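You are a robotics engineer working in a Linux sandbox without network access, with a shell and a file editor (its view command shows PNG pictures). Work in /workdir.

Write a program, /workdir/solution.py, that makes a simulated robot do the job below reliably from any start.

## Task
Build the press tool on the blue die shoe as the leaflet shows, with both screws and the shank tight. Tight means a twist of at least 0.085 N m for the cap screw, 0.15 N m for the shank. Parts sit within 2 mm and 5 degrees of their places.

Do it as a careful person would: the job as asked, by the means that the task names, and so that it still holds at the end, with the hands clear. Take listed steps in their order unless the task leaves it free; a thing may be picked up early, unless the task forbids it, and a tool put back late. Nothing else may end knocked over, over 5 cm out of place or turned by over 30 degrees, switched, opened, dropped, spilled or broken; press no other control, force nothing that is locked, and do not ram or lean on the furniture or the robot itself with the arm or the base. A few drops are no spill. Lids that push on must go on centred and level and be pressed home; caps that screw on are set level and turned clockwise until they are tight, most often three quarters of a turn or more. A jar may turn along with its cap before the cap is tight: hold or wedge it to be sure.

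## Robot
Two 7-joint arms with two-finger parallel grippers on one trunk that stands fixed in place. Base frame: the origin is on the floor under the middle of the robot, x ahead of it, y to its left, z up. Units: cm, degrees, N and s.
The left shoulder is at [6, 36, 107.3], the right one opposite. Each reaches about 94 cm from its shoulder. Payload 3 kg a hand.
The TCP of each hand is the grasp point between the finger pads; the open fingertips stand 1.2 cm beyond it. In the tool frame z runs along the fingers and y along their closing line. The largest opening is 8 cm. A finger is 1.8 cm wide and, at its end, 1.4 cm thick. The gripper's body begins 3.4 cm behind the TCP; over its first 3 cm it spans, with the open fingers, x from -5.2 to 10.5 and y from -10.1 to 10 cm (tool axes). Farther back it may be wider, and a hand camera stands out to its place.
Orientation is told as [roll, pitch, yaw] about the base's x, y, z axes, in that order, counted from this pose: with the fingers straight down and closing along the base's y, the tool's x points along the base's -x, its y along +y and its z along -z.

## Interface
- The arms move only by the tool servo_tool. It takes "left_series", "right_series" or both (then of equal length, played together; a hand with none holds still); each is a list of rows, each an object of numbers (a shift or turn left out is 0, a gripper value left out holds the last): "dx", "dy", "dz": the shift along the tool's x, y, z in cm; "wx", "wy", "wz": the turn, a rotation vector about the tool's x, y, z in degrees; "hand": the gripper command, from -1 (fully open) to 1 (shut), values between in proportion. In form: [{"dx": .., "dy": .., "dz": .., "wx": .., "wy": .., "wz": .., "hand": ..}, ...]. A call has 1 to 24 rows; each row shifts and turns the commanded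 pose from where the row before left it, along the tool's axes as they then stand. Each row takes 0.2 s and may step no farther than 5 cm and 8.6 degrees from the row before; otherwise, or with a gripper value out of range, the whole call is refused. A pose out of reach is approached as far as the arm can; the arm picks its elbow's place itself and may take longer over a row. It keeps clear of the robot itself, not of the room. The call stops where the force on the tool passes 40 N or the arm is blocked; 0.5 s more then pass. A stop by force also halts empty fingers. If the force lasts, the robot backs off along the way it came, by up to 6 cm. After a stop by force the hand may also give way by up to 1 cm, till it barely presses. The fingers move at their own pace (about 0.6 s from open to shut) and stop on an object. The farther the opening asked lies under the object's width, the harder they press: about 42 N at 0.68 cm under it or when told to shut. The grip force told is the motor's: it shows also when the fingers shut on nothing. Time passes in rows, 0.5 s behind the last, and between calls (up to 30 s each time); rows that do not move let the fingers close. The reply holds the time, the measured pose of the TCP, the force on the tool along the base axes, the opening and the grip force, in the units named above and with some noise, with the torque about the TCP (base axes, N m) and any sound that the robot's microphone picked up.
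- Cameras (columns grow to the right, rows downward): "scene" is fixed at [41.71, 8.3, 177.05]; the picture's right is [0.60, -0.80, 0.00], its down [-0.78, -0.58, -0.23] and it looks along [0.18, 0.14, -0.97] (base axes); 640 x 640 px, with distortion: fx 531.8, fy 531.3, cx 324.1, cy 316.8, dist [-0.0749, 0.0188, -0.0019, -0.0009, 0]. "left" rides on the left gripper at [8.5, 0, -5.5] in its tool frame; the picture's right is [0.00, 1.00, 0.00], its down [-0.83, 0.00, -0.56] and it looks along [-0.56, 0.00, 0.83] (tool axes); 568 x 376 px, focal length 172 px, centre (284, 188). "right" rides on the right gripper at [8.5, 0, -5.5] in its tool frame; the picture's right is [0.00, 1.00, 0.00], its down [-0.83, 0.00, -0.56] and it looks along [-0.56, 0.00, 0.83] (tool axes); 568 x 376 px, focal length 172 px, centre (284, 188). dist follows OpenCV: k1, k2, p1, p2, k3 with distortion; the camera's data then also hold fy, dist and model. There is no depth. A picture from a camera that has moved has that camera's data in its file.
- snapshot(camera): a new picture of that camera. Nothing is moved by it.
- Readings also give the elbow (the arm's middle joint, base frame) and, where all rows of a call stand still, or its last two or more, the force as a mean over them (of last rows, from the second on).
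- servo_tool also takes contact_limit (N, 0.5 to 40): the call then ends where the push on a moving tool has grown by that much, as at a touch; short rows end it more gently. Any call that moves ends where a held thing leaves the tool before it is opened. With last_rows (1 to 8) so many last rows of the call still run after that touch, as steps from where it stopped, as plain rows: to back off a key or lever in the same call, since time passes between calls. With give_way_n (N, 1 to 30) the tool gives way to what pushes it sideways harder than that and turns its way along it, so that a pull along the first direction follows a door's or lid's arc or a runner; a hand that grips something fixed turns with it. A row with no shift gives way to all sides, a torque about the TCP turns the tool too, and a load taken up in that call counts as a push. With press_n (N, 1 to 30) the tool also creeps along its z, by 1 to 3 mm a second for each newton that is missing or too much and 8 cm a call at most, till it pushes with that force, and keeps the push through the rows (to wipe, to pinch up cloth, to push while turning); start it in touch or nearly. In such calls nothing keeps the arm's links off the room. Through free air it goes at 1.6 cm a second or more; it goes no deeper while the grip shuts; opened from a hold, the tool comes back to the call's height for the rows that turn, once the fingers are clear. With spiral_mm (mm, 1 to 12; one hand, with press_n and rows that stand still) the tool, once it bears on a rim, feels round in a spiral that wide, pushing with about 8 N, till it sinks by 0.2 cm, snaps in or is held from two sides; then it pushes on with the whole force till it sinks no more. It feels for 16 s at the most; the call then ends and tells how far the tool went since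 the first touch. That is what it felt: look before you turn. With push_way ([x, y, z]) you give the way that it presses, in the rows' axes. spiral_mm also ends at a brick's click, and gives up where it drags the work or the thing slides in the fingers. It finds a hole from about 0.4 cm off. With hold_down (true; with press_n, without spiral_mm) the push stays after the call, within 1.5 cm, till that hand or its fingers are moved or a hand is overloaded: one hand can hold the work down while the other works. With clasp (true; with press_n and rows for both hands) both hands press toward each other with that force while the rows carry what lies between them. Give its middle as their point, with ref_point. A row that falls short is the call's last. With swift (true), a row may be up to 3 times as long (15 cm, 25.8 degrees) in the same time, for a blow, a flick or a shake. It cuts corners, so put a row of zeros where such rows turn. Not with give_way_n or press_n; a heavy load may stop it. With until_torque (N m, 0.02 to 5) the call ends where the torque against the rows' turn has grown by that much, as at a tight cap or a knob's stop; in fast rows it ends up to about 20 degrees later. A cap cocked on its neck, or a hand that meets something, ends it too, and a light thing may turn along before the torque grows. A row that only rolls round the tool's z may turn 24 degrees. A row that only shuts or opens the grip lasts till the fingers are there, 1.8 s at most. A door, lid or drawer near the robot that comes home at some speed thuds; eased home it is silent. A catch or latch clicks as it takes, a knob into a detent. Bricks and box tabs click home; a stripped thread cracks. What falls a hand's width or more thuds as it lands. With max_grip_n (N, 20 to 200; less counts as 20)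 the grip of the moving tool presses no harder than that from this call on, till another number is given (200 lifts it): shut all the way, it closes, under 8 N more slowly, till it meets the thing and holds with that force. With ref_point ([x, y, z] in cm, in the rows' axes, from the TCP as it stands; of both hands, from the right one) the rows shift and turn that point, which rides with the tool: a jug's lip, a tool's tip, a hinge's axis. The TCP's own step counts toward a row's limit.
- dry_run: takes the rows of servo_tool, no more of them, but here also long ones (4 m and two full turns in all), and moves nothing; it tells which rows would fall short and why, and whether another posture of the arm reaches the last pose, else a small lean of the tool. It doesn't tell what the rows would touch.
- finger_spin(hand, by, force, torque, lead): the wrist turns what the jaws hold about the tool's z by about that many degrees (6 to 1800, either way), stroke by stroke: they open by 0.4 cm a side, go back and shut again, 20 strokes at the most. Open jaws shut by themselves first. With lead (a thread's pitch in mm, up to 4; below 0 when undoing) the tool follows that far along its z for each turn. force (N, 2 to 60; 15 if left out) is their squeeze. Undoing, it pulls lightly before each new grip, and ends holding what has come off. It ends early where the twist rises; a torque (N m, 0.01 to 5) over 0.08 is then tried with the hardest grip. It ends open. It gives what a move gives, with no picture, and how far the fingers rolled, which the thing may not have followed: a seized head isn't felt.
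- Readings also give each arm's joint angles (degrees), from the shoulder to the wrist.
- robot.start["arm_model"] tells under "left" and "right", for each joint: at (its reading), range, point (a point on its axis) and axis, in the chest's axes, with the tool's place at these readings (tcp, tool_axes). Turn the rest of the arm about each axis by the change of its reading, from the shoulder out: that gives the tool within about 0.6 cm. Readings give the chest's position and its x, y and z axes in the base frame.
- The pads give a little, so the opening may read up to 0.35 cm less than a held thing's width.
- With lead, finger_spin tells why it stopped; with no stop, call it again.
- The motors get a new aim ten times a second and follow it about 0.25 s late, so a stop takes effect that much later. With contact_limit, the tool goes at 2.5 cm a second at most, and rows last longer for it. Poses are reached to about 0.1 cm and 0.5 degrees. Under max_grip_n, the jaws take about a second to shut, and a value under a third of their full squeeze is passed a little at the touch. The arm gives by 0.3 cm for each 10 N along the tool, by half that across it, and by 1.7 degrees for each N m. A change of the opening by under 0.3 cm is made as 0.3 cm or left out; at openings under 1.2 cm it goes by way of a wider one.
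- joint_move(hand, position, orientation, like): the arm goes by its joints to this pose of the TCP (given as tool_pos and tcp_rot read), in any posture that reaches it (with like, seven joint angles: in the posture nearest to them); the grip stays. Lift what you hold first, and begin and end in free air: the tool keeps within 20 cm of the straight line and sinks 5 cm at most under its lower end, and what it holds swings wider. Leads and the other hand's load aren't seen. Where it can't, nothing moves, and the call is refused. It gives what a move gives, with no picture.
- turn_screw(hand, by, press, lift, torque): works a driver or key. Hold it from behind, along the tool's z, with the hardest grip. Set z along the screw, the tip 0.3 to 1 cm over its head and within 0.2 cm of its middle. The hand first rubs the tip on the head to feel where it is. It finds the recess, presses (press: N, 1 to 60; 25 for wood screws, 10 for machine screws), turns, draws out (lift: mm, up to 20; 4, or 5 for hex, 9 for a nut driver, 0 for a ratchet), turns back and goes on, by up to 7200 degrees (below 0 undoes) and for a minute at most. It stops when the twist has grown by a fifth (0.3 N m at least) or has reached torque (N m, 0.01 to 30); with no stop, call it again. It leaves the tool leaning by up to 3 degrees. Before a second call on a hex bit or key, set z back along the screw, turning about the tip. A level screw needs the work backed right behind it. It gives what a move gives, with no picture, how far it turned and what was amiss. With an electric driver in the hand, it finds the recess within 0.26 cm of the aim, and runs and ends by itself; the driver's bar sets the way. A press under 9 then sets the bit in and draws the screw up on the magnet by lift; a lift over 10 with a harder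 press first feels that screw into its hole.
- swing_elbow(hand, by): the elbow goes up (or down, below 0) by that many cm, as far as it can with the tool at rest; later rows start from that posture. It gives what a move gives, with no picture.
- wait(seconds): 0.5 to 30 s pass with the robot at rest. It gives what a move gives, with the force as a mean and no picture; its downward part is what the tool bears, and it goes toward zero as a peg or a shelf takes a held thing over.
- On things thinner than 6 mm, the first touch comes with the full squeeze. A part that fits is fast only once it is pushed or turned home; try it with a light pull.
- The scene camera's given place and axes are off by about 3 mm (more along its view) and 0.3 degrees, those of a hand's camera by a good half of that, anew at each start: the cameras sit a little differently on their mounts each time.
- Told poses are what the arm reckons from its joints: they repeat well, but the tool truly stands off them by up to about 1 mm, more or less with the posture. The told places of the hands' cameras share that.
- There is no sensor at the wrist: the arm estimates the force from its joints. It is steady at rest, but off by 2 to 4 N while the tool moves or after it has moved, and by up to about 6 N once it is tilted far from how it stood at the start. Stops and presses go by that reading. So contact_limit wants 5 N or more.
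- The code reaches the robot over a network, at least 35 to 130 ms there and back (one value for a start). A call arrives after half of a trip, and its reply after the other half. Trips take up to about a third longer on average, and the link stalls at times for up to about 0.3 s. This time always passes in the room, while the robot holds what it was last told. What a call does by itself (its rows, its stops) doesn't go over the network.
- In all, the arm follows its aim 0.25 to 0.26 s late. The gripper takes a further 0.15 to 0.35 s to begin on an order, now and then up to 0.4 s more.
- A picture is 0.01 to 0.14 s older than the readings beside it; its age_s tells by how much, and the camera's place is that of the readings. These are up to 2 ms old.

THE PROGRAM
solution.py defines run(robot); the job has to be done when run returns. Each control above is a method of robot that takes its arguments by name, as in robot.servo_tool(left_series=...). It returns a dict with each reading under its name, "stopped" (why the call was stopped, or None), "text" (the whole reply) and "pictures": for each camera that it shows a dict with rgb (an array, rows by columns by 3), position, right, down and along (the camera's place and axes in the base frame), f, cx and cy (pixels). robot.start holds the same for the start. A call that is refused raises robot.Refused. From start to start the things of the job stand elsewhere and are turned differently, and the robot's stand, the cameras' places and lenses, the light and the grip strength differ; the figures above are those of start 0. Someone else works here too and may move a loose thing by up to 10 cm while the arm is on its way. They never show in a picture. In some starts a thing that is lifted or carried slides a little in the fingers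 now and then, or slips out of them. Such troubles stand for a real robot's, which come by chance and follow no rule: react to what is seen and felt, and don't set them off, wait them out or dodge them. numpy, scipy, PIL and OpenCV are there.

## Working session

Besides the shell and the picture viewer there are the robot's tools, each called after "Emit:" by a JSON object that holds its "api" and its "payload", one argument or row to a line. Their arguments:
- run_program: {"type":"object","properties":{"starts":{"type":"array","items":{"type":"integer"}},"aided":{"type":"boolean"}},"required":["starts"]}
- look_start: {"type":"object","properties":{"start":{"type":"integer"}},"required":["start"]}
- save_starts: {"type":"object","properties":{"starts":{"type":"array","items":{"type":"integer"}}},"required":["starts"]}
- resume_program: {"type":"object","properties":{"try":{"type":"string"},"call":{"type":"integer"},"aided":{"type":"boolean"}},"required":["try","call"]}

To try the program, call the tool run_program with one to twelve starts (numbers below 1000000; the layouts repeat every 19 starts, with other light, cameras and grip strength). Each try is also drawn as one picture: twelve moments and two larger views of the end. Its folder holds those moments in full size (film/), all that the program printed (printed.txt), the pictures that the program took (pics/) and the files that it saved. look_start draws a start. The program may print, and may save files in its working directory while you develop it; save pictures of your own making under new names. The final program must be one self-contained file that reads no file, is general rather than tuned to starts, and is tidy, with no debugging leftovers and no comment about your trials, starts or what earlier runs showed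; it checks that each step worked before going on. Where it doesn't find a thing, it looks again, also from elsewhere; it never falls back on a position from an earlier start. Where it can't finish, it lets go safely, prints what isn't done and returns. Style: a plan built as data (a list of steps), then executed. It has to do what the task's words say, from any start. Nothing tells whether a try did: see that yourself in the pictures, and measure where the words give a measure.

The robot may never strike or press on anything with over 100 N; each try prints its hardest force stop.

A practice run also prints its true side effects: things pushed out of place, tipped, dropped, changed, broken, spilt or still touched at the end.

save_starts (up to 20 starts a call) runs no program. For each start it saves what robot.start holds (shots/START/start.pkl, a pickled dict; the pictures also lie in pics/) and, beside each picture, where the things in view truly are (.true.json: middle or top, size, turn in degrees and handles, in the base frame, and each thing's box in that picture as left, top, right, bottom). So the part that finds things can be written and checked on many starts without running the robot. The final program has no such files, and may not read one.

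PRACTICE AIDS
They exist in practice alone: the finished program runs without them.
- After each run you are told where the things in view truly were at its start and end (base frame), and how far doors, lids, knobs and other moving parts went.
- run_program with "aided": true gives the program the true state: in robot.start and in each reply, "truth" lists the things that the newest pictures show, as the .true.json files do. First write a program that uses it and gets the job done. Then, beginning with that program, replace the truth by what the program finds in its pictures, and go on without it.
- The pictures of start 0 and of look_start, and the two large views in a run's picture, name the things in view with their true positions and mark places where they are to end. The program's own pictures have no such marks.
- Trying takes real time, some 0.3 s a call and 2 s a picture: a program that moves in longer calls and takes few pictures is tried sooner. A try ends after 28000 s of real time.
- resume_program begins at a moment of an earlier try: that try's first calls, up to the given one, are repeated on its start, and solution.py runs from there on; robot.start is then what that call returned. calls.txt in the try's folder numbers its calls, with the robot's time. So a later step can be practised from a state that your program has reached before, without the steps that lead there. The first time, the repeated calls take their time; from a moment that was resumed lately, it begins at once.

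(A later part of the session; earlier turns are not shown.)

```bash
cd /workdir && cat src/c_vision.py src/d_locate.py
```

```text
# ---------------------------------------------------------------------------------------- seeing

# The edges of a finger that its camera sees: two ends (tool frame, y from the pad's face), number of points.
FINGER_EDGES = [((0.87, 0.927, 0.7), (0.87, 0.927, -0.45), 10), ((0.87, 1.44, 0.7), (0.87, 1.44, -0.45), 10),
                ((0.885, 0.98, 0.925), (0.885, 1.32, 0.925), 4), ((0.885, 0.2, 0.895), (0.885, 0.8, 0.895), 6),
                ((0.904, 1.696, -0.83), (0.995, 2.438, -2.092), 10), ((1.03, 2.527, -2.55), (1.03, 2.527, -3.1), 6),
                ((-0.867, 0.25, -0.58), (-0.867, 0.8, -0.58), 6)]


def finger_boxes(opening):
    """The fingers as (lowest corner, highest corner) in the tool frame."""
    half = opening / 2
    boxes = [((-0.9, half, -0.7), (0.9, half + 1.45, 1.2)), ((-1.0, half + 0.8, -1.6), (1.0, half + 2.2, -0.7)),
             ((-1.1, half + 1.1, -3.5), (1.1, half + 2.65, -1.6))]
    return boxes + [((a[0], -b[1], a[2]), (b[0], -a[1], b[2])) for a, b in boxes]


def box_points(low, high, spacing=99.0):
    axes = [np.linspace(a, b, 2 + int((b - a) / spacing)) for a, b in zip(low, high)]
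    return np.stack(np.meshgrid(*axes), -1).reshape(-1, 3)


def finger_outline(opening):
    return joined([line(*[(x, side * (opening / 2 + y), z) for x, y, z in (a, b)], count)
                   for a, b, count in FINGER_EDGES for side in (-1, 1)])


def sample(image, pixels, how=cv2.INTER_LINEAR):
    if not pixels.size:
        return np.zeros(pixels.shape[:-1] + image.shape[2:], image.dtype)
    rows = np.clip(pixels, -99, 9999).astype(np.float32).reshape(-1, pixels.shape[-2], 2)
    values = [cv2.remap(image, rows[begin:begin + 30000], None, how) for begin in range(0, len(rows), 30000)]
    return np.concatenate(values).reshape(pixels.shape[:-1] + image.shape[2:])


class View:
    """A picture with its camera. A hand's picture also knows the tool's pose and opening."""

    def __init__(self, picture, hand=None):
        self.rgb = np.asarray(picture["rgb"])[..., :3].astype(np.float32)
        u, _, v = np.linalg.svd(np.array([picture[k] for k in ("right", "down", "along")], float).T)
        self.camera = self.told = Pose(np.array(picture["position"], float), u @ v)
        self.focal = np.array([picture["f"], picture.get("fy", picture["f"])], float)
        self.centre = np.array([picture["cx"], picture["cy"]], float) - 0.5
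        self.dist = np.array(picture.get("dist", np.zeros(5)), float)
        self.hsv = cv2.cvtColor(cv2.GaussianBlur(self.rgb, (0, 0), 0.7) / 255, cv2.COLOR_RGB2HSV)
        self.free = np.zeros(self.rgb.shape[:2], np.uint8)
        self.free[3:-3, 3:-3] = 1
        if hand:
            self.tool, self.opening = hand.pose, hand.opening
            self.told = self.tool @ hand.camera_in_tool
            self.remount(hand.mount)
            for low, high in finger_boxes(self.opening) + [((-2, -30, -9), (2, 30, -3.7))]:
                self.cover(self.tool.out(box_points(low, high)))

    def remount(self, mount):
        self.camera = self.told @ Pose(mount[:3], turn(mount[3:]))

    def from_tool(self):
        """The same view, in the tool frame."""
        view = copy(self)
        view.camera = self.tool.inverse() @ self.camera
        return view

    def cover(self, points, mask=None):
        """Leaves what lies behind the hull of these points out of a mask, or out of all measuring."""
        mask = self.free if mask is None else mask
        hull = cv2.convexHull(np.round(self.project(points)).astype(np.int32))
        cv2.fillConvexPoly(mask, hull, 0)
        cv2.polylines(mask, [hull], True, 0, 3)

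    def project(self, points):
        q = self.camera.into(points)
        xy = q[..., :2] / np.maximum(q[..., 2:], 0.3)
        if self.dist.any():
            k1, k2, p1, p2, k3 = self.dist
            x, y = xy[..., 0], xy[..., 1]
            r = np.minimum(x * x + y * y, 2.0)
            gain = 1 + k1 * r + k2 * r ** 2 + k3 * r ** 3
            xy = np.stack([x * gain + 2 * p1 * x * y + p2 * (r + 2 * x * x),
                           y * gain + 2 * p2 * x * y + p1 * (r + 2 * y * y)], -1)
        return xy * self.focal + self.centre

    def at_height(self, pixels, z):
        flat = ((np.asarray(pixels, float) - self.centre) / self.focal).reshape(-1, 1, 2)
        flat = cv2.undistortPoints(flat, np.eye(3), self.dist).reshape(-1, 2)
        rays = np.c_[flat, np.ones(len(flat))] @ self.camera.axes.T
        return self.camera.pos + rays * (z - self.camera.pos[2]) / np.minimum(rays[:, 2:], -1e-3)

    def scale(self, point):
        """Pixels to the cm at a point."""
        return self.focal[0] / max(self.camera.into(point)[2], 1.0)

    def shows(self, points):
        return sample(self.free, self.project(points), cv2.INTER_NEAREST) > 0

    def mask(self, colour):
        hue, sat, value = np.moveaxis(self.hsv, -1, 0)
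        green = (hue > 105) & (hue < 185) & (sat > 0.22)
        light = np.median(value[green]) if green.any() else 0.3
        grey = ~green & (sat < 0.28) & ~((hue > 195) & (hue < 235) & (sat > 0.22))
        rules = {"green": lambda: green,
                 "grey": lambda: grey,
                 "white": lambda: grey & (value > 1.4 * light),
                 "blue": lambda: (hue > 190) & (hue < 240) & (sat > 0.16),
                 "yellow": lambda: (hue > 39) & (hue < 62) & (sat > 0.5),
                 "brass": lambda: (hue > 35) & (hue < 85) & (sat > 0.38),
                 "orange": lambda: (hue > 13) & (hue < 30) & (sat > 0.68),
                 "red": lambda: ((hue < 16) | (hue > 340)) & (sat > 0.38)}
        return (rules[colour]() & (self.free > 0)).astype(np.float32)

    def share(self, colour, points):
        """The share of these points that has the colour, of those that show."""
        seen = points[self.shows(points)]
        return float(sample(self.mask(colour), self.project(seen)).mean()) if len(seen) else 0.0

    def normals(self, points, tangents):
        pixels = self.project(points)
        along = unit(self.project(points + 0.01 * tangents) - pixels)
        return pixels, along, along[:, ::-1] * [-1, 1]

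    def edges(self, points, tangents, reach, masked=True):
        """For each model point the nearest strong edge across it: pixel, normal and weight."""
        pixels, along, across = self.normals(points, tangents)
        steps = np.arange(-reach - 1.5, reach + 1.51, 0.5)
        grid = pixels[:, None] + steps[None, :, None] * across[:, None]
        profile = sum(sample(self.rgb, grid + k * along[:, None], cv2.INTER_CUBIC) for k in (-1, 0, 1)) / 3
        slope = np.linalg.norm(profile[:, 3:] - profile[:, :-3], axis=2)
        steps = (steps[3:] + steps[:-3]) / 2
        peaks = (slope[:, 1:-1] >= slope[:, 2:]) & (slope[:, 1:-1] >= slope[:, :-2])
        best = 1 + np.argmax((slope * np.exp(-0.5 * (steps / reach) ** 2))[:, 1:-1] * peaks, 1)
        a, b, c = (slope[np.arange(len(best)), best + k] for k in (-1, 0, 1))
        good = (b >= a) & (b >= c) & (b > 6) & (self.shows(points) | (not masked))
        offset = good * (steps[best] + 0.25 * (a - c) / np.minimum(a - 2 * b + c, -1e-3))
        return pixels + offset[:, None] * across, across, good * np.minimum(b / 25, 1)


def seen_outline(view, kind, pose, others=()):
    """The part's edges in the base frame, without those that other things hide."""
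    points, tangents = outline(kind, pose.into(view.camera.pos))
    points, shows = pose.out(points), np.ones(len(points), bool)
    for other in others:
        shows &= ~other.hides(points, view.camera.pos)
    return points[shows], tangents[shows] @ pose.axes.T


def edge_score(views, kind, pose, shifts, others=()):
    """How well a part's outline lies on the pictures' edges, for each of the shifts."""
    scores = [np.full((len(shifts), 6), 0.25)]
    for view in views:
        points, tangents = seen_outline(view, kind, pose, others)
        smooth = cv2.GaussianBlur(view.rgb, (0, 0), 0.8)
        pixels = view.project(points[None] + shifts[:, None])
        across = view.normals(points, tangents)[2].astype(np.float32)
        slope = sum(sample(cv2.Sobel(smooth, -1, 1 - k, k, scale=1 / 8), pixels) * across[None, :, k, None]
                    for k in (0, 1))
        strength = np.linalg.norm(slope, axis=2)
        scores.append(np.where(sample(view.free, pixels, cv2.INTER_NEAREST), strength / (strength + 7), 0.25))
    return np.hstack(scores).mean(1)


def search(views, kind, pose, spread, turns=(0,), others=()):
    """Lays the part's outline on the pictures' edges, by level shifts and by turns about its middle."""
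    middle = Pose(Thing(kind, pose).middle)
    steps = np.linspace(-spread, spread, 2 * int(np.clip(spread * views[0].scale(middle.pos) / 1.2, 2, 16)) + 1)
    shifts = np.stack(np.meshgrid(steps, steps, [0.0]), -1).reshape(-1, 3)
    trials = [middle @ upright(0, 0, 0, angle) @ middle.inverse() @ pose for angle in turns]
    scores = np.array([edge_score(views, kind, trial, shifts, others) for trial in trials])
    return trials[scores.max(1).argmax()].shifted(shifts[scores.max(0).argmax()])


def refine(views, kind, pose, slack, start=None, others=(), frame=None):
    """Fits a part's pose to the edges in the views; gives it with the share of edges that agree.

    slack tells how far it may be from pose: three shifts and three turns, along and about the
    axes of frame.
    """
    frame = frame or Pose(pose.out([0, 0, kind.height]))
    slack = np.asarray(slack, float)
    free = slack > 0
    inside = frame.inverse() @ pose

    def posed(x):
        change = np.zeros(6)
        change[free] = x
        return frame @ Pose(change[:3], turn(change[3:])) @ inside

    def misses(x):
        trial = posed(x)
        return np.concatenate([((view.project(trial.out(points)) - pixels) * across).sum(1)
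                               for view, points, pixels, across, _ in found])

    first = frame.inverse() @ (start or pose) @ inside.inverse()
    x = np.r_[first.pos, turn_of(first.axes)][free]
    zoom = max(view.scale(corner) for view in views for corner in pose.out(skin(kind)[[0, -1]])) / 25
    for reach in (6.0, 3.0, 2.0, 1.5)[int(zoom < 1):]:
        found = []
        for view in views:
            points, tangents = seen_outline(view, kind, posed(x), others)
            keep = view.shows(points)
            if keep.sum() >= 6:
                found.append((view, posed(x).into(points[keep]), *view.edges(points[keep], tangents[keep], reach)))
        if not found:
            return pose, 0.0
        weight = np.concatenate([entry[-1] for entry in found])
        for _ in range(4):
            miss = misses(x)
            slopes = np.stack([(misses(x + step) - miss) / 1e-3 for step in 1e-3 * np.eye(len(x))], 1)
            trust = slopes.T * (weight / (1 + (miss / (reach / 4)) ** 2))
            prior = 1 / slack[free] ** 2
            x = x - np.linalg.solve(trust @ slopes + np.diag(prior), trust @ miss + prior * x)
    return posed(x), float(np.mean((np.abs(misses(x)) < 1.0) & (weight > 0.3)))


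class Chart:
    """A grid over the bench, on which pictures are laid as if seen from straight above."""

    def __init__(self, low=(36, -62), high=(112, 72), cell=0.33):
        self.cell = cell
        self.xy = np.stack(np.meshgrid(*[np.arange(a, b, cell) for a, b in zip(low, high)]), -1)

    def points(self, z):
        return np.dstack([self.xy, np.full(self.xy.shape[:2], z)])

    def paint(self, views, colour, z):
        """For each cell, in how many views it has the colour and in how many it shows."""
        pixels = [view.project(self.points(z)) for view in views]
        return (sum(sample(view.mask(colour), at) for view, at in zip(views, pixels)),
                sum(sample(view.free.astype(np.float32), at) for view, at in zip(views, pixels)))

    def matches(self, image, pattern, size, yaws, apart, most):
        """The best places and turns for pattern(x, y), a function that gives weights."""
        steps = np.arange(-int(size / self.cell), int(size / self.cell) + 1) * self.cell
        x, y = np.meshgrid(steps, steps)
        scores = np.array([cv2.filter2D(image, -1, pattern(x * c + y * s, y * c - x * s).astype(np.float32),
                                        borderType=cv2.BORDER_CONSTANT) for c, s, _ in map(heading, yaws)])
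        best = scores.max(0)
        for _ in range(most):
            cell = np.unravel_index(best.argmax(), best.shape)
            yield float(best[cell]), upright(*self.xy[cell], TABLE, yaws[scores[:, cell[0], cell[1]].argmax()])
            best[np.linalg.norm(self.xy - self.xy[cell], axis=-1) < apart] = -1


def find_boxes(views, kind, foot, chart, most=3):
    """Poses of level box-shaped parts of this kind with their foot at that height, best first."""
    def pattern(x, y):
        beyond = np.maximum(np.abs(x) - kind.box[0] / 2, np.abs(y) - kind.box[1] / 2)
        inner, rim = beyond < 0, (beyond > 0.3) & (beyond < 2)
        return inner / inner.sum() - rim / rim.sum()

    coloured, shown = chart.paint(views, kind.colour, foot + kind.height)
    found = []
    for match, pose in chart.matches(coloured / np.maximum(shown, 1), pattern, kind.box[0] / 2 + 4,
                                     np.arange(-180, 0, 5), kind.box[1], most):
        if match > 0.4:
            pose = pose.shifted((foot - TABLE) * UP)
            body = pose.out(skin(kind))
            view = max(views, key=lambda v: v.shows(body).mean() ** 3 / np.linalg.norm(v.camera.pos - pose.pos))
            pose = search([view], kind, pose, 1.3, np.arange(-6, 7, 1.5))
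            pose, support = refine([view], kind, pose, (1, 1, 0.3, 0, 0, 5))
            if support > 0.5:
                found.append((match + support, Pose(np.r_[pose.pos[:2], foot], pose.axes)))
    return [pose for _, pose in sorted(found, key=lambda entry: -entry[0])]


def find_blobs(views, kind):
    """Where patches of a small part's colour and size put its foot on the bench, surest first."""
    low, high, radius = kind.drums[-1]
    votes = []
    for view in views:
        mask = cv2.morphologyEx(view.mask(kind.colour).astype(np.uint8), cv2.MORPH_CLOSE, np.ones((3, 3)))
        count, labels, stats, middles = cv2.connectedComponentsWithStats(mask)
        green = view.mask("green")
        for label in range(1, count):
            area = stats[label, cv2.CC_STAT_AREA]
            spot = view.at_height(middles[label], TABLE + 0.4 * low + 0.6 * high)[0]
            size = area * unit(view.camera.into(spot))[2] / view.scale(spot) ** 2 / (2 * radius * (high - low))
            if area > 8 and 0.25 < size < 1.9 and 36 < spot[0] < 104 and abs(spot[1]) < 66:
                away = cv2.distanceTransform((labels != label).astype(np.uint8), cv2.DIST_L2, 3)
                on_bench = green[(away > 2) & (away < 3 + 0.8 * view.scale(spot))].mean()
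                steepness = unit(view.camera.pos - spot)[2]
                votes.append((spot[:2], (on_bench + 0.02) * min(size, 1) * steepness ** 2))
    found = []
    while votes:
        lead = max(votes, key=lambda vote: vote[1])[0]
        spots, weights = zip(*[vote for vote in votes if np.linalg.norm(vote[0] - lead) < 1.8])
        votes = [vote for vote in votes if np.linalg.norm(vote[0] - lead) >= 1.8]
        found.append((sum(weights), upright(*np.average(spots, 0, weights), TABLE)))
    return [pose for weight, pose in sorted(found, key=lambda entry: -entry[0]) if weight > 0.15]


LEAFLET_WIDTH, LEAFLET_SLOPE = 42.0, np.array([0.0, 14.0, 26.6])


def find_leaflets(views, chart):
    """The middle of the lower edge of each leaflet; its y points to where the leaflet leans."""
    def pattern(x, y):
        sheet = (np.abs(x) < LEAFLET_WIDTH / 2) & (y > 0) & (y < 2)
        rim = (np.abs(x) < LEAFLET_WIDTH / 2 + 4) & (y > -2) & (y < 2) & ~sheet
        return rim / rim.sum() - sheet / sheet.sum()

    green, shown = chart.paint(views, "green", TABLE)
    found = []
    for match, pose in chart.matches(np.minimum(green, 1), pattern, 26, np.arange(-135, -44, 2), 25, 4):
        beside = pose.out([(side * (LEAFLET_WIDTH / 2 + 3), y, 0) for side in (-1, 1) for y in (1, 2, 3)])
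        sheet = pose.out([(x, 2, 0) for x in range(-18, 19, 3)])
        if match > 0.7 and max(view.share("green", beside) - view.share("green", sheet) for view in views) > 0.6:
            found.append(pose)
    return found


def leaflet_skin(pose):
    return pose.out([LEAFLET_SLOPE * up + [x, 0, 0] for up in np.linspace(0, 1, 16)
                     for x in np.linspace(-LEAFLET_WIDTH / 2, LEAFLET_WIDTH / 2, 22)])



# ------------------------------------------------------------- finding a part that has gone astray

class Evidence:
    """What speaks for a part of one kind in a picture: its colour, and edges of no known thing."""

    def __init__(self, view, kind, others):
        self.view, self.kind, self.others = view, kind, others
        self.unexplained = unexplained = view.free.copy()
        for other in others:
            if other.kind.box:
                points, tangents = seen_outline(view, other.kind, other.pose)
                dashes = view.project(np.stack([points - 0.35 * tangents, points + 0.35 * tangents], 1))
                cv2.polylines(unexplained, np.round(dashes[view.shows(points)]).astype(np.int32), False, 0, 3)
            elif view.shows(other.pose.out(skin(other.kind))).any():
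                view.cover(other.pose.out(skin(other.kind)), unexplained)
        smooth = cv2.GaussianBlur(20 * np.sqrt(view.rgb + 10), (0, 0), 0.7)
        dx, dy = (cv2.Sobel(smooth, -1, 1 - k, k, scale=1 / 8) for k in (0, 1))
        xx, xy, yy = (dx * dx).sum(2), (dx * dy).sum(2), (dy * dy).sum(2)
        self.edges = np.dstack([yy - xx, -2 * xy]) / (xx + yy + 6)[..., None]
        self.field = np.dstack([yy - xx, -2 * xy]) * (unexplained / (xx + yy + 25))[..., None]
        self.colour = view.mask(kind.colour)

    def rate(self, middles, axes, blur, thinning):
        """A score for each pose, given by the part's middle and its axes."""
        view, kind = self.view, self.kind
        field = cv2.GaussianBlur(self.field, (0, 0), blur) * (1 + blur / 2)
        eyes = unit(view.camera.pos - middles)
        rise = np.round(np.degrees(np.arcsin((eyes * axes[:, :, 2]).sum(1).clip(-1, 1))) / 15) * 15
        if kind.box:
            rise[:] = 90
        else:
            side = unit(np.cross(axes[:, :, 2], eyes))
            axes = np.stack([np.cross(side, axes[:, :, 2]), side, axes[:, :, 2]], 2)
        middle, scores = kind.height / 2 * UP, np.zeros(len(middles))
        for angle in np.unique(rise):
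            def pixels(points):
                return view.project(middles[group, None] + (points - middle) @ axes[group].transpose(0, 2, 1))

            group = rise == angle
            points, tangents = (part[::thinning] for part in outline(kind, middle + 20 * heading(angle)[[0, 2, 1]]))
            at = pixels(points)
            x, y = np.moveaxis(unit(pixels(points + 0.05 * tangents) - at), -1, 0)
            edges = (sample(field, at) * np.dstack([x * x - y * y, 2 * x * y])).sum(2).mean(1)
            scores[group] = edges + 0.3 * sample(self.colour, pixels(core(kind))).mean(1)
        return scores

    def rate_closely(self, pose):
        """How well an edge runs along each bit of the part's outline that shows, off the known edges."""
        points, tangents = seen_outline(self.view, self.kind, pose, self.others)
        at, along, across = self.view.normals(points, tangents)
        x, y = along.T
        edges = sample(self.edges, np.array([at + step * across for step in (-0.7, 0, 0.7)]))
        return (edges * np.c_[x * x - y * y, 2 * x * y]).sum(2).max(0)[sample(self.unexplained, at) > 0]

    def fits(self, colour, points, things):
        """Which of the points have the colour or are hidden by one of the things."""
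        return np.any([sample(self.view.mask(colour), self.view.project(points)) > 0.5]
                      + [thing.hides(points, self.view.camera.pos, 0.4) for thing in things], 0)


def has_room(kind, middles, axes, others):
    """Which of the poses keep a part out of the bench and out of other things."""
    points = (middles[:, None] + (core(kind) - kind.height / 2 * UP) @ axes.transpose(0, 2, 1)).reshape(-1, 3)
    blocked = points[:, 2] < TABLE
    for other in others:
        blocked |= other.contains(points)
    return ~blocked.reshape(len(middles), -1).any(1)


def likely_poses(evidences, kind, near, spread, top, others, count=5):
    """Scatters poses about a point and lets them climb to where they suit the pictures best."""
    def rate(middles, axes, blur, thinning):
        return sum(evidence.rate(middles, axes, blur, thinning) for evidence in evidences) * has_room(
            kind, middles, axes, others)

    dice = np.random.default_rng(0)
    low = TABLE + min(kind.height, kind.width) / 2 - 0.3
    middles = dice.uniform([*(near[:2] - spread), low], [*(near[:2] + spread), top], (1000000, 3))
    chance = 0.15 + np.exp((low - middles[:, 2]) / 2.5)
    for evidence in evidences:
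        pixels = evidence.view.project(middles).reshape(1000, -1, 2)
        busy = cv2.dilate(np.linalg.norm(evidence.field, axis=2), None,
                          iterations=int(2 + kind.width / 2 * evidence.view.scale(near)))
        chance *= sample(np.where(evidence.view.free, 0.02 + evidence.colour * busy, 0.15).astype(np.float32) - 0.15,
                         pixels).ravel() + 0.15
    middles = middles[dice.choice(len(middles), 40000, p=chance / chance.sum())]
    tips = dice.choice([0] if kind.box else [0, 180, 90, 90, 90, 90, 90, 90, 70, 110, 50, 130], len(middles))
    axes = Rotation.from_euler("yz", np.c_[tips, dice.uniform(0, 360, len(tips))], degrees=True).as_matrix()
    scores = rate(middles, axes, 2.0, 3)
    for keep, tries, size, rounds in ((800, 8, 0.4, 3), (150, 16, 0.25, 5), (30, 40, 0.12, 6)):
        best = np.argsort(-scores)
        cells = np.round(np.c_[middles, 2 * axes[:, :, 0 if kind.box else 2]][best])
        best = best[np.sort(np.unique(cells, axis=0, return_index=True)[1])][:keep]
        middles, axes = middles[best], axes[best]
        for _ in range(rounds):
            steps = dice.normal(0, size, (len(best), tries, 6)) * np.linspace(0, 1.5, tries)[:, None]
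            swings = Rotation.from_rotvec(steps[..., 3:].reshape(-1, 3) / max(kind.height, *kind.box, 3) * 2)
            middles = (middles[:, None] + steps[..., :3]).reshape(-1, 3)
            axes = swings.as_matrix() @ np.repeat(axes, tries, 0)
            scores = rate(middles, axes, 4 * size, 1 + int(size / 0.2))
            winners = scores.reshape(-1, tries).argmax(1) + tries * np.arange(len(best))
            middles, axes, scores = middles[winners], axes[winners], scores[winners]
    poses = []
    for _ in range(count):
        best = scores.argmax()
        poses.append(Pose(middles[best] - kind.height / 2 * axes[best, :, 2], axes[best]))
        scores[np.linalg.norm(np.c_[middles - middles[best], axes[:, :, 2] - axes[best, :, 2]], axis=1) < 0.8] = -9
    return poses


def come_to_rest(kind, pose, others):
    """The poses like this one in which the part would rest on the level face under it."""
    middle = pose.out(kind.height / 2 * UP)
    floor = max([other.top for other in others if other.kind.box and other.top < middle[2]
                 and other.contains(np.array([[*middle[:2], other.middle[2]]]))[0]], default=TABLE)
    spot = np.r_[middle[:2], floor]
    if kind.box:
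        poses = [resting(kind, spot, pose.yaw)]
    elif abs(pose.tilt - 90) < 45:
        poses = [resting(kind, spot, bearing(way * pose.axes[:, 2]), lying_tilt(kind)) for way in (1, -1)]
    else:
        poses = [resting(kind, spot, 0, tilt) for tilt in (0, 180)]
    return poses[:1] if kind.reversible else poses


def locate(views, kind, near, spread, others, guesses=()):
    """The poses, however turned, that the views may show a part in, with their scores, best first."""
    others = [other for other in others if np.abs(other.pose.pos - near)[:2].max() < spread + 14]
    evidences = [Evidence(view, kind, others) for view in views]
    top = max([other.top for other in others if other.built or other.kind.box] + [TABLE + 1.5])
    free = [refine(views, kind, pose, (0.3, 0.3, 0.3, 4, 4, 4), others=others)[0] for pose in
            likely_poses(evidences, kind, near, spread, top + max(kind.height, kind.width) / 2 + 0.3, others)]
    at_rest = [(0.06, rest) for pose in free for rest in come_to_rest(kind, pose, others)]
    at_rest += [(0.15, guess) for guess in guesses if np.abs(guess.pos - near)[:2].max() < spread]
    found = []
    for credit, pose in [(0, pose) for pose in free] + at_rest:
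        if credit:
            pose = refine(views, kind, pose, (0.2, 0.2, 0, 0, 0, 5 * bool(kind.box or pose.tilt)), others=others)[0]
        thing = Thing(kind, pose)
        around = arc((*thing.middle[:2], TABLE), max(kind.height, kind.width, *kind.box) / 2 + 1, 24)[0]
        edges = np.concatenate([evidence.rate_closely(pose) for evidence in evidences])
        coloured = np.any([evidence.fits(kind.colour, pose.out(core(kind)), others) for evidence in evidences], 0)
        on_bench = np.any([evidence.fits("green", around, others + [thing]) for evidence in evidences], 0)
        found.append((credit + edges.sum() / (len(edges) + 5) - 0.4 * np.mean(~coloured) - 0.4 * np.mean(~on_bench), pose))
    return sorted(found, key=lambda entry: -entry[0])


def find_slide(views, kind, held, down):
    """A part's pose, all in the tool frame: held, unless all the views show plainly that it has slid."""
    def support(pose):
        return refine(views, kind, pose, (0.03, 0.03, 0.03, 0.3, 0.3, 0), frame=upright(0, 0, 0))[1]

    sideways, swings = (np.arange(-2.4, 2.5, 0.15), range(-24, 25, 2)) if kind.box else ([0], range(-24, 25))
    aside, drop, swing = map(np.ravel, np.meshgrid(sideways, np.arange(-0.9, 2.4, 0.1), swings))
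    swings = Rotation.from_rotvec(np.outer(swing, [0, 1, 0]), degrees=True).as_matrix()
    middles = swings @ held.out(kind.height / 2 * UP) + np.c_[aside, drop] @ [np.cross([0, 1, 0], down), down]
    axes = swings @ held.axes
    scores = np.min([Evidence(view, kind, ()).rate(middles, axes, 1.0, 1) for view in views], 0)
    change = np.linalg.norm([2 * aside, drop, swing / 2], axis=0)
    best = np.argmax(scores - 0.02 * change)
    slid = Pose(middles[best] - kind.height / 2 * axes[best, :, 2], axes[best])
    find_slide.info = (aside[best], drop[best], swing[best], scores[best], scores[change < 0.15].max(), support(slid), support(held))
    return slid if scores[best] > scores[change < 0.15].max() + 0.05 and support(slid) > support(held) + 0.05 else held
```

```bash
cd /workdir && cat src/e_arm.py src/f_bench.py
```

```text
# ---------------------------------------------------------------------------------------- moving

# The hand without its fingers, as (lowest corner, highest corner) in the tool frame.
HAND_BOXES = [((-2.0, -10.2, -6), (2.0, 10.2, -3.4)), ((-3.2, -10.4, -10.5), (3.2, 10.4, -6)),
              ((-5.25, -1.7, -8.5), (-2.9, 1.7, -4.4)), ((7.0, -1.3, -8), (10.6, 1.3, -4.7)),
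              ((2, -0.6, -10), (7, 0.6, -7))]
WIDEST = 8.0
NOTCH = 6    # the turn between two readings of the torque


def hand_clearance(tool, opening, points, wrist):
    """How near the fingers, and the rest of the hand and wrist, come to the points and the bench."""
    def gap(boxes, near):
        low, high = np.array(boxes).transpose(1, 0, 2)[:, :, None]
        local = tool.into(near)
        return np.linalg.norm(np.maximum(np.maximum(low - local, local - high), 0), axis=2).min(initial=9.0)

    def lowest(boxes):
        return tool.pos[2] + (np.array(boxes) * tool.axes[2]).min(1).sum(1).min()

    fingers = finger_boxes(opening)
    balls = [(tool.out([0, 0, -12]), 5.0), (tool.out([0, 0, -17]), 6.0), (wrist, 7.0)]
    return gap(fingers, points[points[:, 2] > lowest(fingers) - 0.05]) * (lowest(fingers) > TABLE), min(
        gap(HAND_BOXES, points), lowest(HAND_BOXES) - TABLE,
        *[np.linalg.norm(points - middle, axis=1).min(initial=middle[2] - TABLE) - radius for middle, radius in balls])


class Hand:
    """One arm with its gripper and camera."""

    def __init__(self, robot, side):
        self.robot, self.side = robot, side
        self.sign = 1 if side == "left" else -1
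        self.reply = robot.start
        model = robot.start["arm_model"][side]
        joints = np.array(model["point"], float)
        self.shoulder = joints[1] + robot.start["chest position"]
        self.arm_length = np.linalg.norm(joints[3] - joints[1]) + np.linalg.norm(joints[4] - joints[3])
        to_tool, last_axis = np.array(model["tcp"]) - joints[5], np.array(model["axis"][6])
        self.wrist_back = abs(to_tool @ last_axis)
        self.wrist_aside = np.linalg.norm(np.cross(to_tool, last_axis))
        self.aim = self.pose
        self.camera_in_tool = self.pose.inverse() @ View(robot.start["pictures"][side]).told
        self.mount = np.zeros(6)

    def read(self, name):
        return np.array(self.reply[f"{self.side}_{name}"], float)

    @property
    def pose(self):
        turned = Rotation.from_euler("xyz", self.read("tcp_rot"), degrees=True).as_matrix()
        return Pose(self.read("tool_pos"), turned @ FINGERS_DOWN)

    @property
    def opening(self):
        return float(self.read("grip_width"))

    def wrist(self, tool):
        """Where the wrist is when it lies as near to the shoulder as it can."""
        toward = unit(tool.into(self.shoulder) * [1, 1, 0])
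        return tool.out(self.wrist_aside * toward - self.wrist_back * UP)

    def spare_reach(self, tool):
        return self.arm_length - np.linalg.norm(self.wrist(tool) - self.shoulder)

    def within_reach(self, tool, spare=0.8):
        """The pose, drawn level toward the shoulder as far as the arm needs it."""
        for _ in range(3):
            tool = tool.shifted(max(spare - self.spare_reach(tool), 0) * unit((self.shoulder - tool.pos) * [1, 1, 0]))
        return tool

    def easy_yaw(self, point):
        """The yaw at which the last joint is in the middle of its range."""
        return bearing(point - self.shoulder) - 55 * self.sign

    def yaw_of(self, tool):
        easy = self.easy_yaw(tool.pos)
        return easy + wrap(bearing(tool.axes[:, 1]) - 90 - easy)

    def wound(self, tool):
        """How far the last joint is from the middle of its range."""
        return self.yaw_of(tool) - self.easy_yaw(tool.pos)

    def way(self, start, end, step, swing=8.0):
        """Poses along a straight line, turning the way that the last joint allows."""
        yaws = self.yaw_of(start), self.yaw_of(end)
        first, last = turn([0, 0, -yaws[0]]) @ start.axes, turn([0, 0, -yaws[1]]) @ end.axes
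        tip = turn_of(first.T @ last)
        count = int(np.ceil(max(np.linalg.norm(end.pos - start.pos) / step,
                                (abs(yaws[1] - yaws[0]) + np.linalg.norm(tip)) / swing, 1)))
        return [Pose(start.pos + t * (end.pos - start.pos),
                     turn([0, 0, yaws[0] + t * (yaws[1] - yaws[0])]) @ first @ turn(t * tip))
                for t in np.arange(1, count + 1) / count]

    def series(self, poses, opening=None):
        """The rows that lead from the aim through the poses."""
        changes = [a.inverse() @ b for a, b in zip([self.aim] + poses, poses)]
        grip = {} if opening is None else {"hand": float(np.clip(1 - 2 * opening / WIDEST, -1, 1))}
        return {f"{self.side}_series": [
            dict(zip(("dx", "dy", "dz", "wx", "wy", "wz"), np.round([*change.pos, *turn_of(change.axes)], 5).tolist()),
                 **grip) for change in changes]}

    def follow(self, poses, opening=None, **options):
        """Plays the poses as rows; gives the reason of a stop, if any."""
        for begin in range(0, len(poses), 24):
            self.reply = self.robot.servo_tool(**self.series(poses[begin:begin + 24], opening), **options)
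            self.aim = self.pose if self.reply["stopped"] else poses[begin:begin + 24][-1]
            if self.reply["stopped"]:
                return self.reply["stopped"]
        return None

    def glide(self, poses, opening=None):
        """Follows poses that lie in free air."""
        stopped = self.follow(poses + poses[-1:], opening)
        if stopped or np.linalg.norm(self.pose.pos - self.aim.pos) > 1.2:
            self.aim = self.pose
            raise Trouble(f"the {self.side} arm did not get there: {(stopped or 'it fell short').split(';')[0]}")

    def reaches(self, goals):
        """Whether the arm would get to the last goal by way of the others, coming to each from above."""
        poses = [self.aim]
        for goal in goals:
            poses += [self.within_reach(pose, 2) for pose in self.way(poses[-1], goal.shifted(10 * UP), 99, 55)]
            poses.append(goal)
        verdict = self.robot.dry_run(**self.series(poses[1:]))["text"]
        return not re.search(rf"short: row [\d, ]*\b{len(poses) - 1}\b", verdict)

    def move(self, *goals, step=4.0, opening=None, point=(0, 0, 0)):
        """Goes through free air, and learns by how much the arm misses its aim at that tool point."""
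        poses = [self.aim]
        for goal in goals:
            poses += poses[1:][-1:] + [self.within_reach(pose, 0.2) for pose in self.way(poses[-1], goal, step)]
        poses[-1:] = self.way(poses[-2], poses[-1], 1.5, 4.0)
        self.glide(poses[1:], opening)
        axes = self.aim.axes @ turn(0.25 * turn_of(self.aim.axes.T @ self.pose.axes))
        self.aim = Pose(0.4 * self.aim.out(point) + 0.6 * self.pose.out(point) - axes @ point, axes)

    def settle(self, goal):
        """Creeps level till the readings agree with the goal."""
        for _ in range(6):
            miss, twist = (goal.pos - self.pose.pos) * [1, 1, 0], turn_of(goal.axes @ self.pose.axes.T) * UP
            if np.linalg.norm(miss) < 0.03 and abs(twist[2]) < 0.35:
                break
            self.follow([Pose(self.aim.pos + 0.8 * miss, turn(0.8 * twist) @ self.aim.axes)])

    def back_off(self, by, step=0.7):
        """Draws back from where it has pressed or turned, and takes its aim from where it comes to rest."""
        self.follow(self.way(self.aim, self.aim.shifted(by), step))
        self.aim = self.pose

    def feel(self, *goals, limit=7.0, step=0.3):
        """Goes slowly by the goals till the push has grown by limit; tells whether it touched."""
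        legs = zip((self.aim,) + goals, goals)
        return bool(self.follow([pose for leg in legs for pose in self.way(*leg, step)], contact_limit=limit))

    def roll(self, start, angle, rate=22.0):
        """Poses from start that only turn about the tool's z."""
        count = int(np.ceil(abs(angle) / rate))
        return [start @ upright(0, 0, 0, angle * k / count) for k in range(count + 1)]

    def twist(self, pivot, angle):
        """Turns clockwise about the vertical through pivot; gives the torque that resists."""
        self.follow([upright(*pivot, -angle) @ upright(*pivot).inverse() @ self.aim])
        return self.read("ft_torque")[2]

    def idle_torque(self, pivot):
        """What the torque reads while nothing resists."""
        return np.mean([self.twist(pivot, way * NOTCH) for way in (-1, -1, 1, 1) * 2])

    def wind(self, pivot, notches, torque, count):
        """Turns notch by notch till the mean of count readings is over the torque; tells whether it came to that."""
        readings = []
        for _ in range(notches):
            readings.append(self.twist(pivot, NOTCH))
            if len(readings) >= count and np.mean(readings[-count:]) > torque:
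                return True
        return False

    def fingers(self, opening):
        self.follow([self.aim] * 2, opening)

    def look(self):
        self.reply = self.robot.wait(seconds=0.5)
        return View(self.robot.snapshot(camera=self.side)["pictures"][self.side], self)

    def calibrate(self, views, shoe):
        """Finds how the camera sits on the hand from the shoe and the fingers; gives the shoe's pose."""
        def shoe_at(x, number):
            return Pose(shoe.pos + x[6:9] + x[10:].reshape(-1, 3)[number], turn([0, 0, x[9]]) @ shoe.axes)

        def misses(x):
            parts = [0.6 * x / slack]
            for number, points, on_shoe, pixels, across, weight in found:
                view = views[number]
                view.remount(x[:6])
                seen = view.project((shoe_at(x, number) if on_shoe else view.tool).out(points))
                parts.append(((seen - pixels) * across).sum(1) * weight)
            return np.concatenate(parts)

        shoe = Pose(np.r_[shoe.pos[:2], TABLE], shoe.axes)
        shoes = [refine([view], SHOE, shoe, (1, 1, 0.3, 0, 0, 3), search([view], SHOE, shoe, 1.3, range(-3, 4)))[0]
                 for view in views]
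        slack = np.array([0.18, 0.18, 0.22] + [0.15] * 3 + [1, 1, 0.06, 2] + [0.03] * 3 * len(views))
        x = np.r_[self.mount, np.zeros(len(slack) - 6)]
        for finger_reach in (0, 0, 3, 2, 1.5):
            found = []
            for number, (view, pose) in enumerate(zip(views, shoes)):
                view.remount(x[:6])
                points, tangents = seen_outline(view, SHOE, pose)
                found.append((number, pose.into(points), True, *view.edges(points, tangents, 2)))
                if finger_reach:
                    points, tangents = finger_outline(view.opening)
                    found.append((number, points, False, *view.edges(
                        view.tool.out(points), tangents @ view.tool.axes.T, finger_reach, masked=False)))
            x = least_squares(misses, x, loss="soft_l1", f_scale=0.3, max_nfev=10).x
            shoes = [shoe_at(x, number) for number in range(len(views))]
        if np.mean(np.abs(misses(x)) < 0.7) < 0.8:
            raise Trouble(f"the pictures of the {self.side} camera do not agree")
        self.mount = x[:6]
        return Pose(np.r_[shoes[0].pos[:2], TABLE], shoes[0].axes)

# ------------------------------------------------------------------------------ knowing the bench

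PLATE_REST = TABLE + 1.4
TALLEST = TABLE + 13.2
HIGH = TABLE + 29.0


class Bench:
    """What stands where, and how the hands get about between it."""

    def __init__(self, robot):
        self.robot = robot
        self.hands = [Hand(robot, "left"), Hand(robot, "right")]
        self.chart = Chart()
        self.things = []
        self.leaflets = []
        self.shoe = None
        self.load = None    # the grasp of what a hand holds
        self.bare = None    # for each cell of the chart, how far the bare bench reaches around it

    def loose(self, kind):
        return [thing for thing in self.things if thing.kind is kind and not thing.built]

    def built(self, kind):
        return [thing for thing in self.things if thing.kind is kind and thing.built]

    def others(self, thing):
        return [other for other in self.things if other is not thing
                and np.linalg.norm(other.pose.pos - thing.pose.pos) < 25]

    def shift(self, thing, pose):
        """Gives a thing a new pose, and what it holds goes along."""
        for other in self.things:
            if other.holder is thing:
                other.pose = pose @ thing.pose.inverse() @ other.pose
        thing.pose = pose

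    def obstacles(self, but=()):
        return np.vstack([thing.pose.out(skin(thing.kind)) for thing in self.things if thing not in but]
                         + [leaflet_skin(pose) for pose in self.leaflets] + [np.zeros((0, 3))])

    def overview(self, aside=0.0):
        """Pictures of the whole bench from both hands and from the scene camera."""
        views = []
        for hand in sorted(self.hands, key=lambda h: h.aim.pos[2]):
            for x in (70, 54):
                self.travel(hand, Pose(np.array([x - aside, 2 + 24 * hand.sign + aside, HIGH]), tool_axes(0)), WIDEST)
                views.append(hand.look())
        return views, View(self.robot.snapshot(camera="scene")["pictures"]["scene"])

    def survey(self, aside=0.0):
        """Finds anew all that is not built in yet."""
        views, scene = self.overview(aside)
        self.leaflets = find_leaflets(views + [scene], self.chart) or self.leaflets
        if self.shoe is None:
            for pose in find_boxes(views, SHOE, TABLE, self.chart)[:1]:
                self.shoe = Thing(SHOE, pose, built=True)
                self.things = [self.shoe] + [Thing(kind, pose @ upright(*place), True, self.shoe)
                                             for kind, place in SHOE_FIXINGS]
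        green = (self.chart.paint(views, "green", TABLE)[0] > 0.5).astype(np.uint8)
        self.bare = cv2.distanceTransform(cv2.medianBlur(green, 5), cv2.DIST_L2, 3) * self.chart.cell
        self.things = [thing for thing in self.things if thing.built]
        for pose in find_boxes(views, BLOCK, TABLE, self.chart)[:1]:
            self.add_block(views, pose)
        self.add_plates(views)
        for kind in (BUSH, SPRING):
            poses = [pose for pose in find_blobs(views + [scene], kind) if not self.taken(pose.pos)]
            self.things += [Thing(kind, pose) for pose in poses[:2 - len(self.built(kind))]]
        for pose in find_blobs(views + [scene], DRIVER)[:1]:
            view = max(views, key=lambda v: v.shows(pose.out(skin(STAND))).mean() ** 3 * v.scale(pose.pos))
            stand = Thing(STAND, search([view], STAND, pose, 2.0, range(0, 90, 3), [Thing(DRIVER, pose)]))
            self.things += [stand, Thing(DRIVER, stand.pose @ DRIVER_IN_STAND, holder=stand)]

    def taken(self, point):
        """Whether a known flat thing covers this place."""
        return any(thing.kind.box and (np.abs(thing.pose.into(point)[:2]) < np.divide(thing.kind.box, 2)).all()
                   for thing in self.things)

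    def add_block(self, views, pose):
        def stocked(block):
            return [Thing(kind, block.pose @ upright(*place), holder=block) for kind, place in BLOCK_PLACES]

        def evidence(thing):
            return sum(edge_score([view], thing.kind, thing.pose, nudges, [thing.holder]).max() for view in near)

        near = sorted(views, key=lambda view: np.linalg.norm(view.camera.pos - pose.pos))[:2]
        nudges = np.array([(x, y, 0) for x in np.arange(-0.4, 0.5, 0.2) for y in np.arange(-0.4, 0.5, 0.2)])
        block = max((Thing(BLOCK, pose @ upright(0, 0, 0, yaw)) for yaw in (0, 180)),
                    key=lambda trial: sum(map(evidence, stocked(trial))))
        self.things.append(block)
        for kind in (PILLAR, PUNCH, SCREW, SHANK):
            stock = sorted((thing for thing in stocked(block) if thing.kind is kind), key=evidence)
            self.things += stock[len(self.built(kind)):]

    def add_plates(self, views):
        def brightness(pose):
            points = pose.out([(x, y, 1.0) for x in (-5, -2.6, 0, 2.6, 5) for y in (-1, 1)])
            return np.median(np.concatenate([sample(view.hsv, view.project(points))[view.shows(points), 2]
                                             for view in views]))

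        for kinds in ((BRIDGE,), (PUNCH_PLATE, STRIPPER)):
            kinds = [kind for kind in kinds if not self.built(kind)]
            if kinds:
                poses = [pose for pose in find_boxes(views, kinds[0], PLATE_REST, self.chart, 4)
                         if not self.taken(pose.pos)]
                self.things += [Thing(*pair) for pair in zip(kinds, sorted(poses[:len(kinds)], key=brightness))]

    def holder_for(self, kind):
        return next(iter(self.loose(STAND if kind is DRIVER else BLOCK)), None)

    def sockets(self, thing):
        """The poses of a thing in the free holes of the block or the stand that take it."""
        holder = self.holder_for(thing.kind)
        holes = [DRIVER_IN_STAND] * (thing.kind is DRIVER) + [upright(*at) for kind, at in BLOCK_PLACES if kind is thing.kind]
        return [holder.pose @ hole for hole in holes if holder and all(
            other is thing or np.linalg.norm(other.pose.pos - holder.pose.out(hole.pos)) > 1
            for other in self.loose(thing.kind))]

    def free_spots(self, thing):
        """A few places on the bare bench near the shoe, those with the most room first."""
        spots = self.chart.points(TABLE)[::6, ::6].reshape(-1, 3)
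        room = np.minimum(self.bare[::6, ::6].ravel(), KDTree(self.obstacles([thing])[:, :2]).query(spots[:, :2])[0])
        away = np.linalg.norm((spots[:, :2] - [60, self.shoe.pose.pos[1]]) * [1, 0.6], axis=1)
        merit = np.where((room > 4) & (spots[:, 0] > 44), np.minimum(room, 10) - (away / 9) ** 2, -np.inf)
        found = []
        while len(found) < 4 and np.isfinite(merit.max()):
            found.append(spots[merit.argmax()])
            merit[np.linalg.norm(spots - found[-1], axis=1) < 7] = -np.inf
        return found

    def load_of(self, hand):
        return self.load if self.load and self.load.hand is hand else None

    def headroom(self, hand, tools, floor=TABLE):
        """The least height of the TCP at which hand and load, placed like these tools, clear all things."""
        def cells(points):
            return tuple(np.clip(np.round(points[:, :2] + [0, 100]).astype(int), 0, 199).T)

        load = self.load_of(hand)
        points, heights = self.obstacles([load and load.thing]), np.full((200, 200), floor)
        np.maximum.at(heights, cells(points), points[:, 2])
        heights = cv2.dilate(heights, cv2.getStructuringElement(cv2.MORPH_ELLIPSE, (7, 7)))
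        body = np.vstack([box_points(*box, 3) for box in HAND_BOXES + finger_boxes(0) + finger_boxes(6)])
        carried = load.hold.into(skin(load.thing.kind)) if load else np.zeros((0, 3))
        needs = []
        for tool in map(hand.within_reach, tools):
            parts = np.vstack([tool.out(body), tool.out(carried) - UP, arc(hand.wrist(tool) - 6 * UP, 4, 8)[0]])
            needs.append((heights[cells(parts)] - parts[:, 2]).max() + tool.pos[2])
        return max(needs) + 1.5

    def travel(self, hand, goal, opening=None):
        """Up, over all that is or may be near the way, and down to the goal; an empty hand takes the opening."""
        start = hand.aim
        floor = TALLEST if np.linalg.norm((goal.pos - start.pos)[:2]) > 10 else TABLE
        height = max(self.headroom(hand, [start] + hand.way(start, goal, 2, 10), floor), start.pos[2], goal.pos[2])
        if start.pos[2] < height - 0.1:
            hand.move(hand.within_reach(Pose(np.r_[start.pos[:2], height], start.axes), 0.2))
        over = [Pose(np.r_[goal.pos[:2], height], goal.axes)] * bool(goal.pos[2] < height - 0.1)
        hand.move(*over, goal, opening=None if self.load_of(hand) else opening)

    def parking(self, hand):
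        """Where a hand waits: high up at its own side, the right one clear of the wall."""
        spot = (52, 56) if hand.sign > 0 else (58, self.shoe.pose.pos[1] - 40)
        return Pose(np.array([*spot, HIGH + 2]), tool_axes(0))

    def make_room(self, hand):
        other = self.hands[hand.sign > 0]
        if np.linalg.norm(other.aim.pos - self.parking(other).pos) > 3:
            self.travel(other, self.parking(other))

    def apart(self, hand, point):
        """How far a point is from where the other hand waits."""
        return hand.sign * (point[1] - self.parking(self.hands[hand.sign > 0]).pos[1])

    def hand_for(self, point):
        """A hand that reaches the point with its fingers straight down, the nearer one if both do."""
        hand = max(self.hands, key=lambda hand: (
            self.apart(hand, point) > 25, min(hand.spare_reach(Pose(point, FINGERS_DOWN)), 2.5),
            -np.linalg.norm(hand.aim.pos - point)))
        self.make_room(hand)
        return hand

    def look_around(self, hand, tool, turns=(-90, 90)):
        """Pictures from the tool pose, or as near over it as there is room, with the wrist at each of the turns."""
        turns = sorted(turns, reverse=bool(hand.wound(hand.aim) > 0))
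        tool = tool @ upright(0, 0, 0, hand.wound(tool) - turns[0])
        tool.pos[2] = max(tool.pos[2], self.headroom(hand, hand.roll(tool, turns[0] - turns[-1])))
        self.travel(hand, hand.within_reach(tool, 0.45), WIDEST)
        views = [hand.look()]
        for angle in -np.diff(turns):
            hand.glide(hand.roll(hand.aim, angle, 18))
            views.append(hand.look())
        for view, sheet in product(views, map(leaflet_skin, self.leaflets)):
            if view.shows(sheet).any():
                view.cover(sheet[view.camera.into(sheet)[:, 2] > 0.3])
        return views

    def look_down(self, point):
        """Pictures from three sides, with the TCP of a hand at the point."""
        hand = self.hand_for(point)
        return self.look_around(hand, hand.within_reach(Pose(point, FINGERS_DOWN), 1.0), (-115, 0, 115))


# -------------------------------------------------------------------------------- choosing grips

LEANS = (0, 8, -8, 14, -14, 20, -20, 27, -27, -34, -42)
TAKING_GAP, LEAVING_GAP = 1.3, 0.7    # how much wider than a part the fingers open


@dataclass(eq=False)
class Grasp:
    hand: Hand
    thing: Thing
    hold: Pose       # the tool in the thing's frame
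    tools: list      # the tool's poses where it takes the thing and at the goals
    cost: float
    misses: int = 0  # how often the thing has met a rim since


def holds(kind, pose, lean):
    """The ways in which a tool with this lean may sit on a part as it stands or lies, with their costs."""
    axes = tool_axes(0, lean)
    tips = np.abs(axes[2]) @ [0.9, 0, 1.2]
    if kind.box or pose.tilt < 15:
        for x in (0, -1.5, 1.5) if kind.box else (0,):
            yield 4 * abs(x), Pose(np.array([x - 0.35 * bool(kind.box), 0, kind.grip + max(tips - 1.2, 0)]), axes)
        return
    low, high, radius = kind.drums[-1]
    waist = high - min((high - low) / 2, 1.3)
    for along in np.arange(waist, min(waist - 0.1, low + 2.5), -1.6):
        spot = pose.out(along * UP) + max(tips + 0.12 - radius, 0) * UP
        for yaw in bearing(pose.axes[:, 2]) + np.array([0, 180]):
            yield 0.5 * (waist - along), pose.inverse() @ Pose(spot, tool_axes(yaw, lean))


class Planner(Bench):
    """Chooses the hand and the grip for a thing."""

    def __init__(self, robot):
        super().__init__(robot)
        self.failed = []    # (hand, tool pose) of each stance that has not worked

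    def stance_cost(self, hand, tool, opening, points):
        """How awkward a tool pose is; infinite where it is out of reach or too near to something."""
        lean = 180 - tool.tilt
        if lean > 64 or abs(tool.axes[2, 1]) > 0.5:
            return np.inf
        spare = min(hand.spare_reach(tool), hand.spare_reach(tool.shifted(8 * UP)))
        twist = abs(hand.wound(tool))
        apart = min(self.apart(hand, tool.pos), self.apart(hand, hand.wrist(tool)))
        if spare < 0.45 or twist > 135 or apart < 23:
            return np.inf
        fingers, body = hand_clearance(tool, opening, points, hand.wrist(tool))
        if fingers < 0.08 or body < 0.4:
            return np.inf
        failures = sum(other is hand and np.linalg.norm(tried.pos - tool.pos) < 1.2
                       and np.linalg.norm(tried.axes - tool.axes) < 0.4 for other, tried in self.failed)
        return (lean / 6 + 4 * max(1.5 - spare, 0) + (twist / 90) ** 2 + 0.1 * max(34 - apart, 0)
                + 12 * max(0.6 - fingers, 0) + 4 * max(1.6 - body, 0) + 10 * failures)

    def best_stance(self, hand, thing, pose, hold, gap, points=None):
        """The cheapest tool pose that holds the thing at pose, turned any way that it may be, with its cost."""
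        points = self.obstacles([thing]) if points is None else points
        points = points[np.linalg.norm(points - pose.pos, axis=1) < 32]
        tools = [pose @ upright(0, 0, 0, yaw) @ hold for yaw in thing.kind.turns]
        return min(((self.stance_cost(hand, tool, thing.kind.width + gap, points), tool) for tool in tools),
                   key=lambda stance: stance[0])

    def cheapest_grasp(self, things, goals):
        best = Grasp(None, None, None, [], np.inf)
        obstacles = {thing: self.obstacles([thing]) for thing in things}
        starts = [(thing, pose) for thing in things for pose in thing.ways_up]
        for lean, (thing, start), hand in product(LEANS, starts, self.hands):
            for cost, hold in holds(thing.kind, start, lean):
                tools = []
                for pose, gap in [(start, TAKING_GAP)] + [(goal, LEAVING_GAP) for goal in goals]:
                    if cost + abs(lean) / 6 * (not tools) >= best.cost:
                        break
                    extra, tool = self.best_stance(hand, thing, pose, hold, gap, obstacles[thing])
                    cost, tools = cost + extra, tools + [tool]
                else:
                    best = min(best, Grasp(hand, thing, hold, tools, cost), key=lambda grasp: grasp.cost)
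        return best if best.hand else None

    def plan_grasp(self, things, goals):
        """The best way to take one of the things and bring it to the goals without a new grip, or None."""
        for _ in range(8):
            grasp = self.cheapest_grasp(things, goals)
            if not grasp or all(tool.tilt > 165 for tool in grasp.tools):
                return grasp
            self.make_room(grasp.hand)
            for count in range(1, len(grasp.tools) + 1):
                if not grasp.hand.reaches(grasp.tools[:count]):
                    self.failed.append((grasp.hand, grasp.tools[count - 1]))
                    break
            else:
                return grasp
        return None

    def resting_places(self, thing):
        """Poses on the bare bench from which a thing can be taken anew: standing, else lying handily."""
        kind, spots = thing.kind, self.free_spots(thing)
        if kind.stands:
            yield from (resting(kind, spot, yaw) for spot, yaw in product(spots, (-90, 0) if kind.box else (0,)))
        if kind.box:
            return
        if kind.stands:
            yield from (resting(kind, spot, yaw, 24) for spot, yaw in product(spots, (0, -60, 60)))
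        points, lies = self.obstacles([thing]), []
        for spot, yaw in product(spots, range(0, 360, 30)):
            pose = resting(kind, spot, yaw, lying_tilt(kind))
            tool = pose @ next(holds(kind, pose, LEANS[-1]))[1]
            lies.append((min(self.stance_cost(hand, tool, WIDEST, points) for hand in self.hands), pose))
        yield from (pose for cost, pose in sorted(lies, key=lambda lie: lie[0])[:6] if np.isfinite(cost))
```

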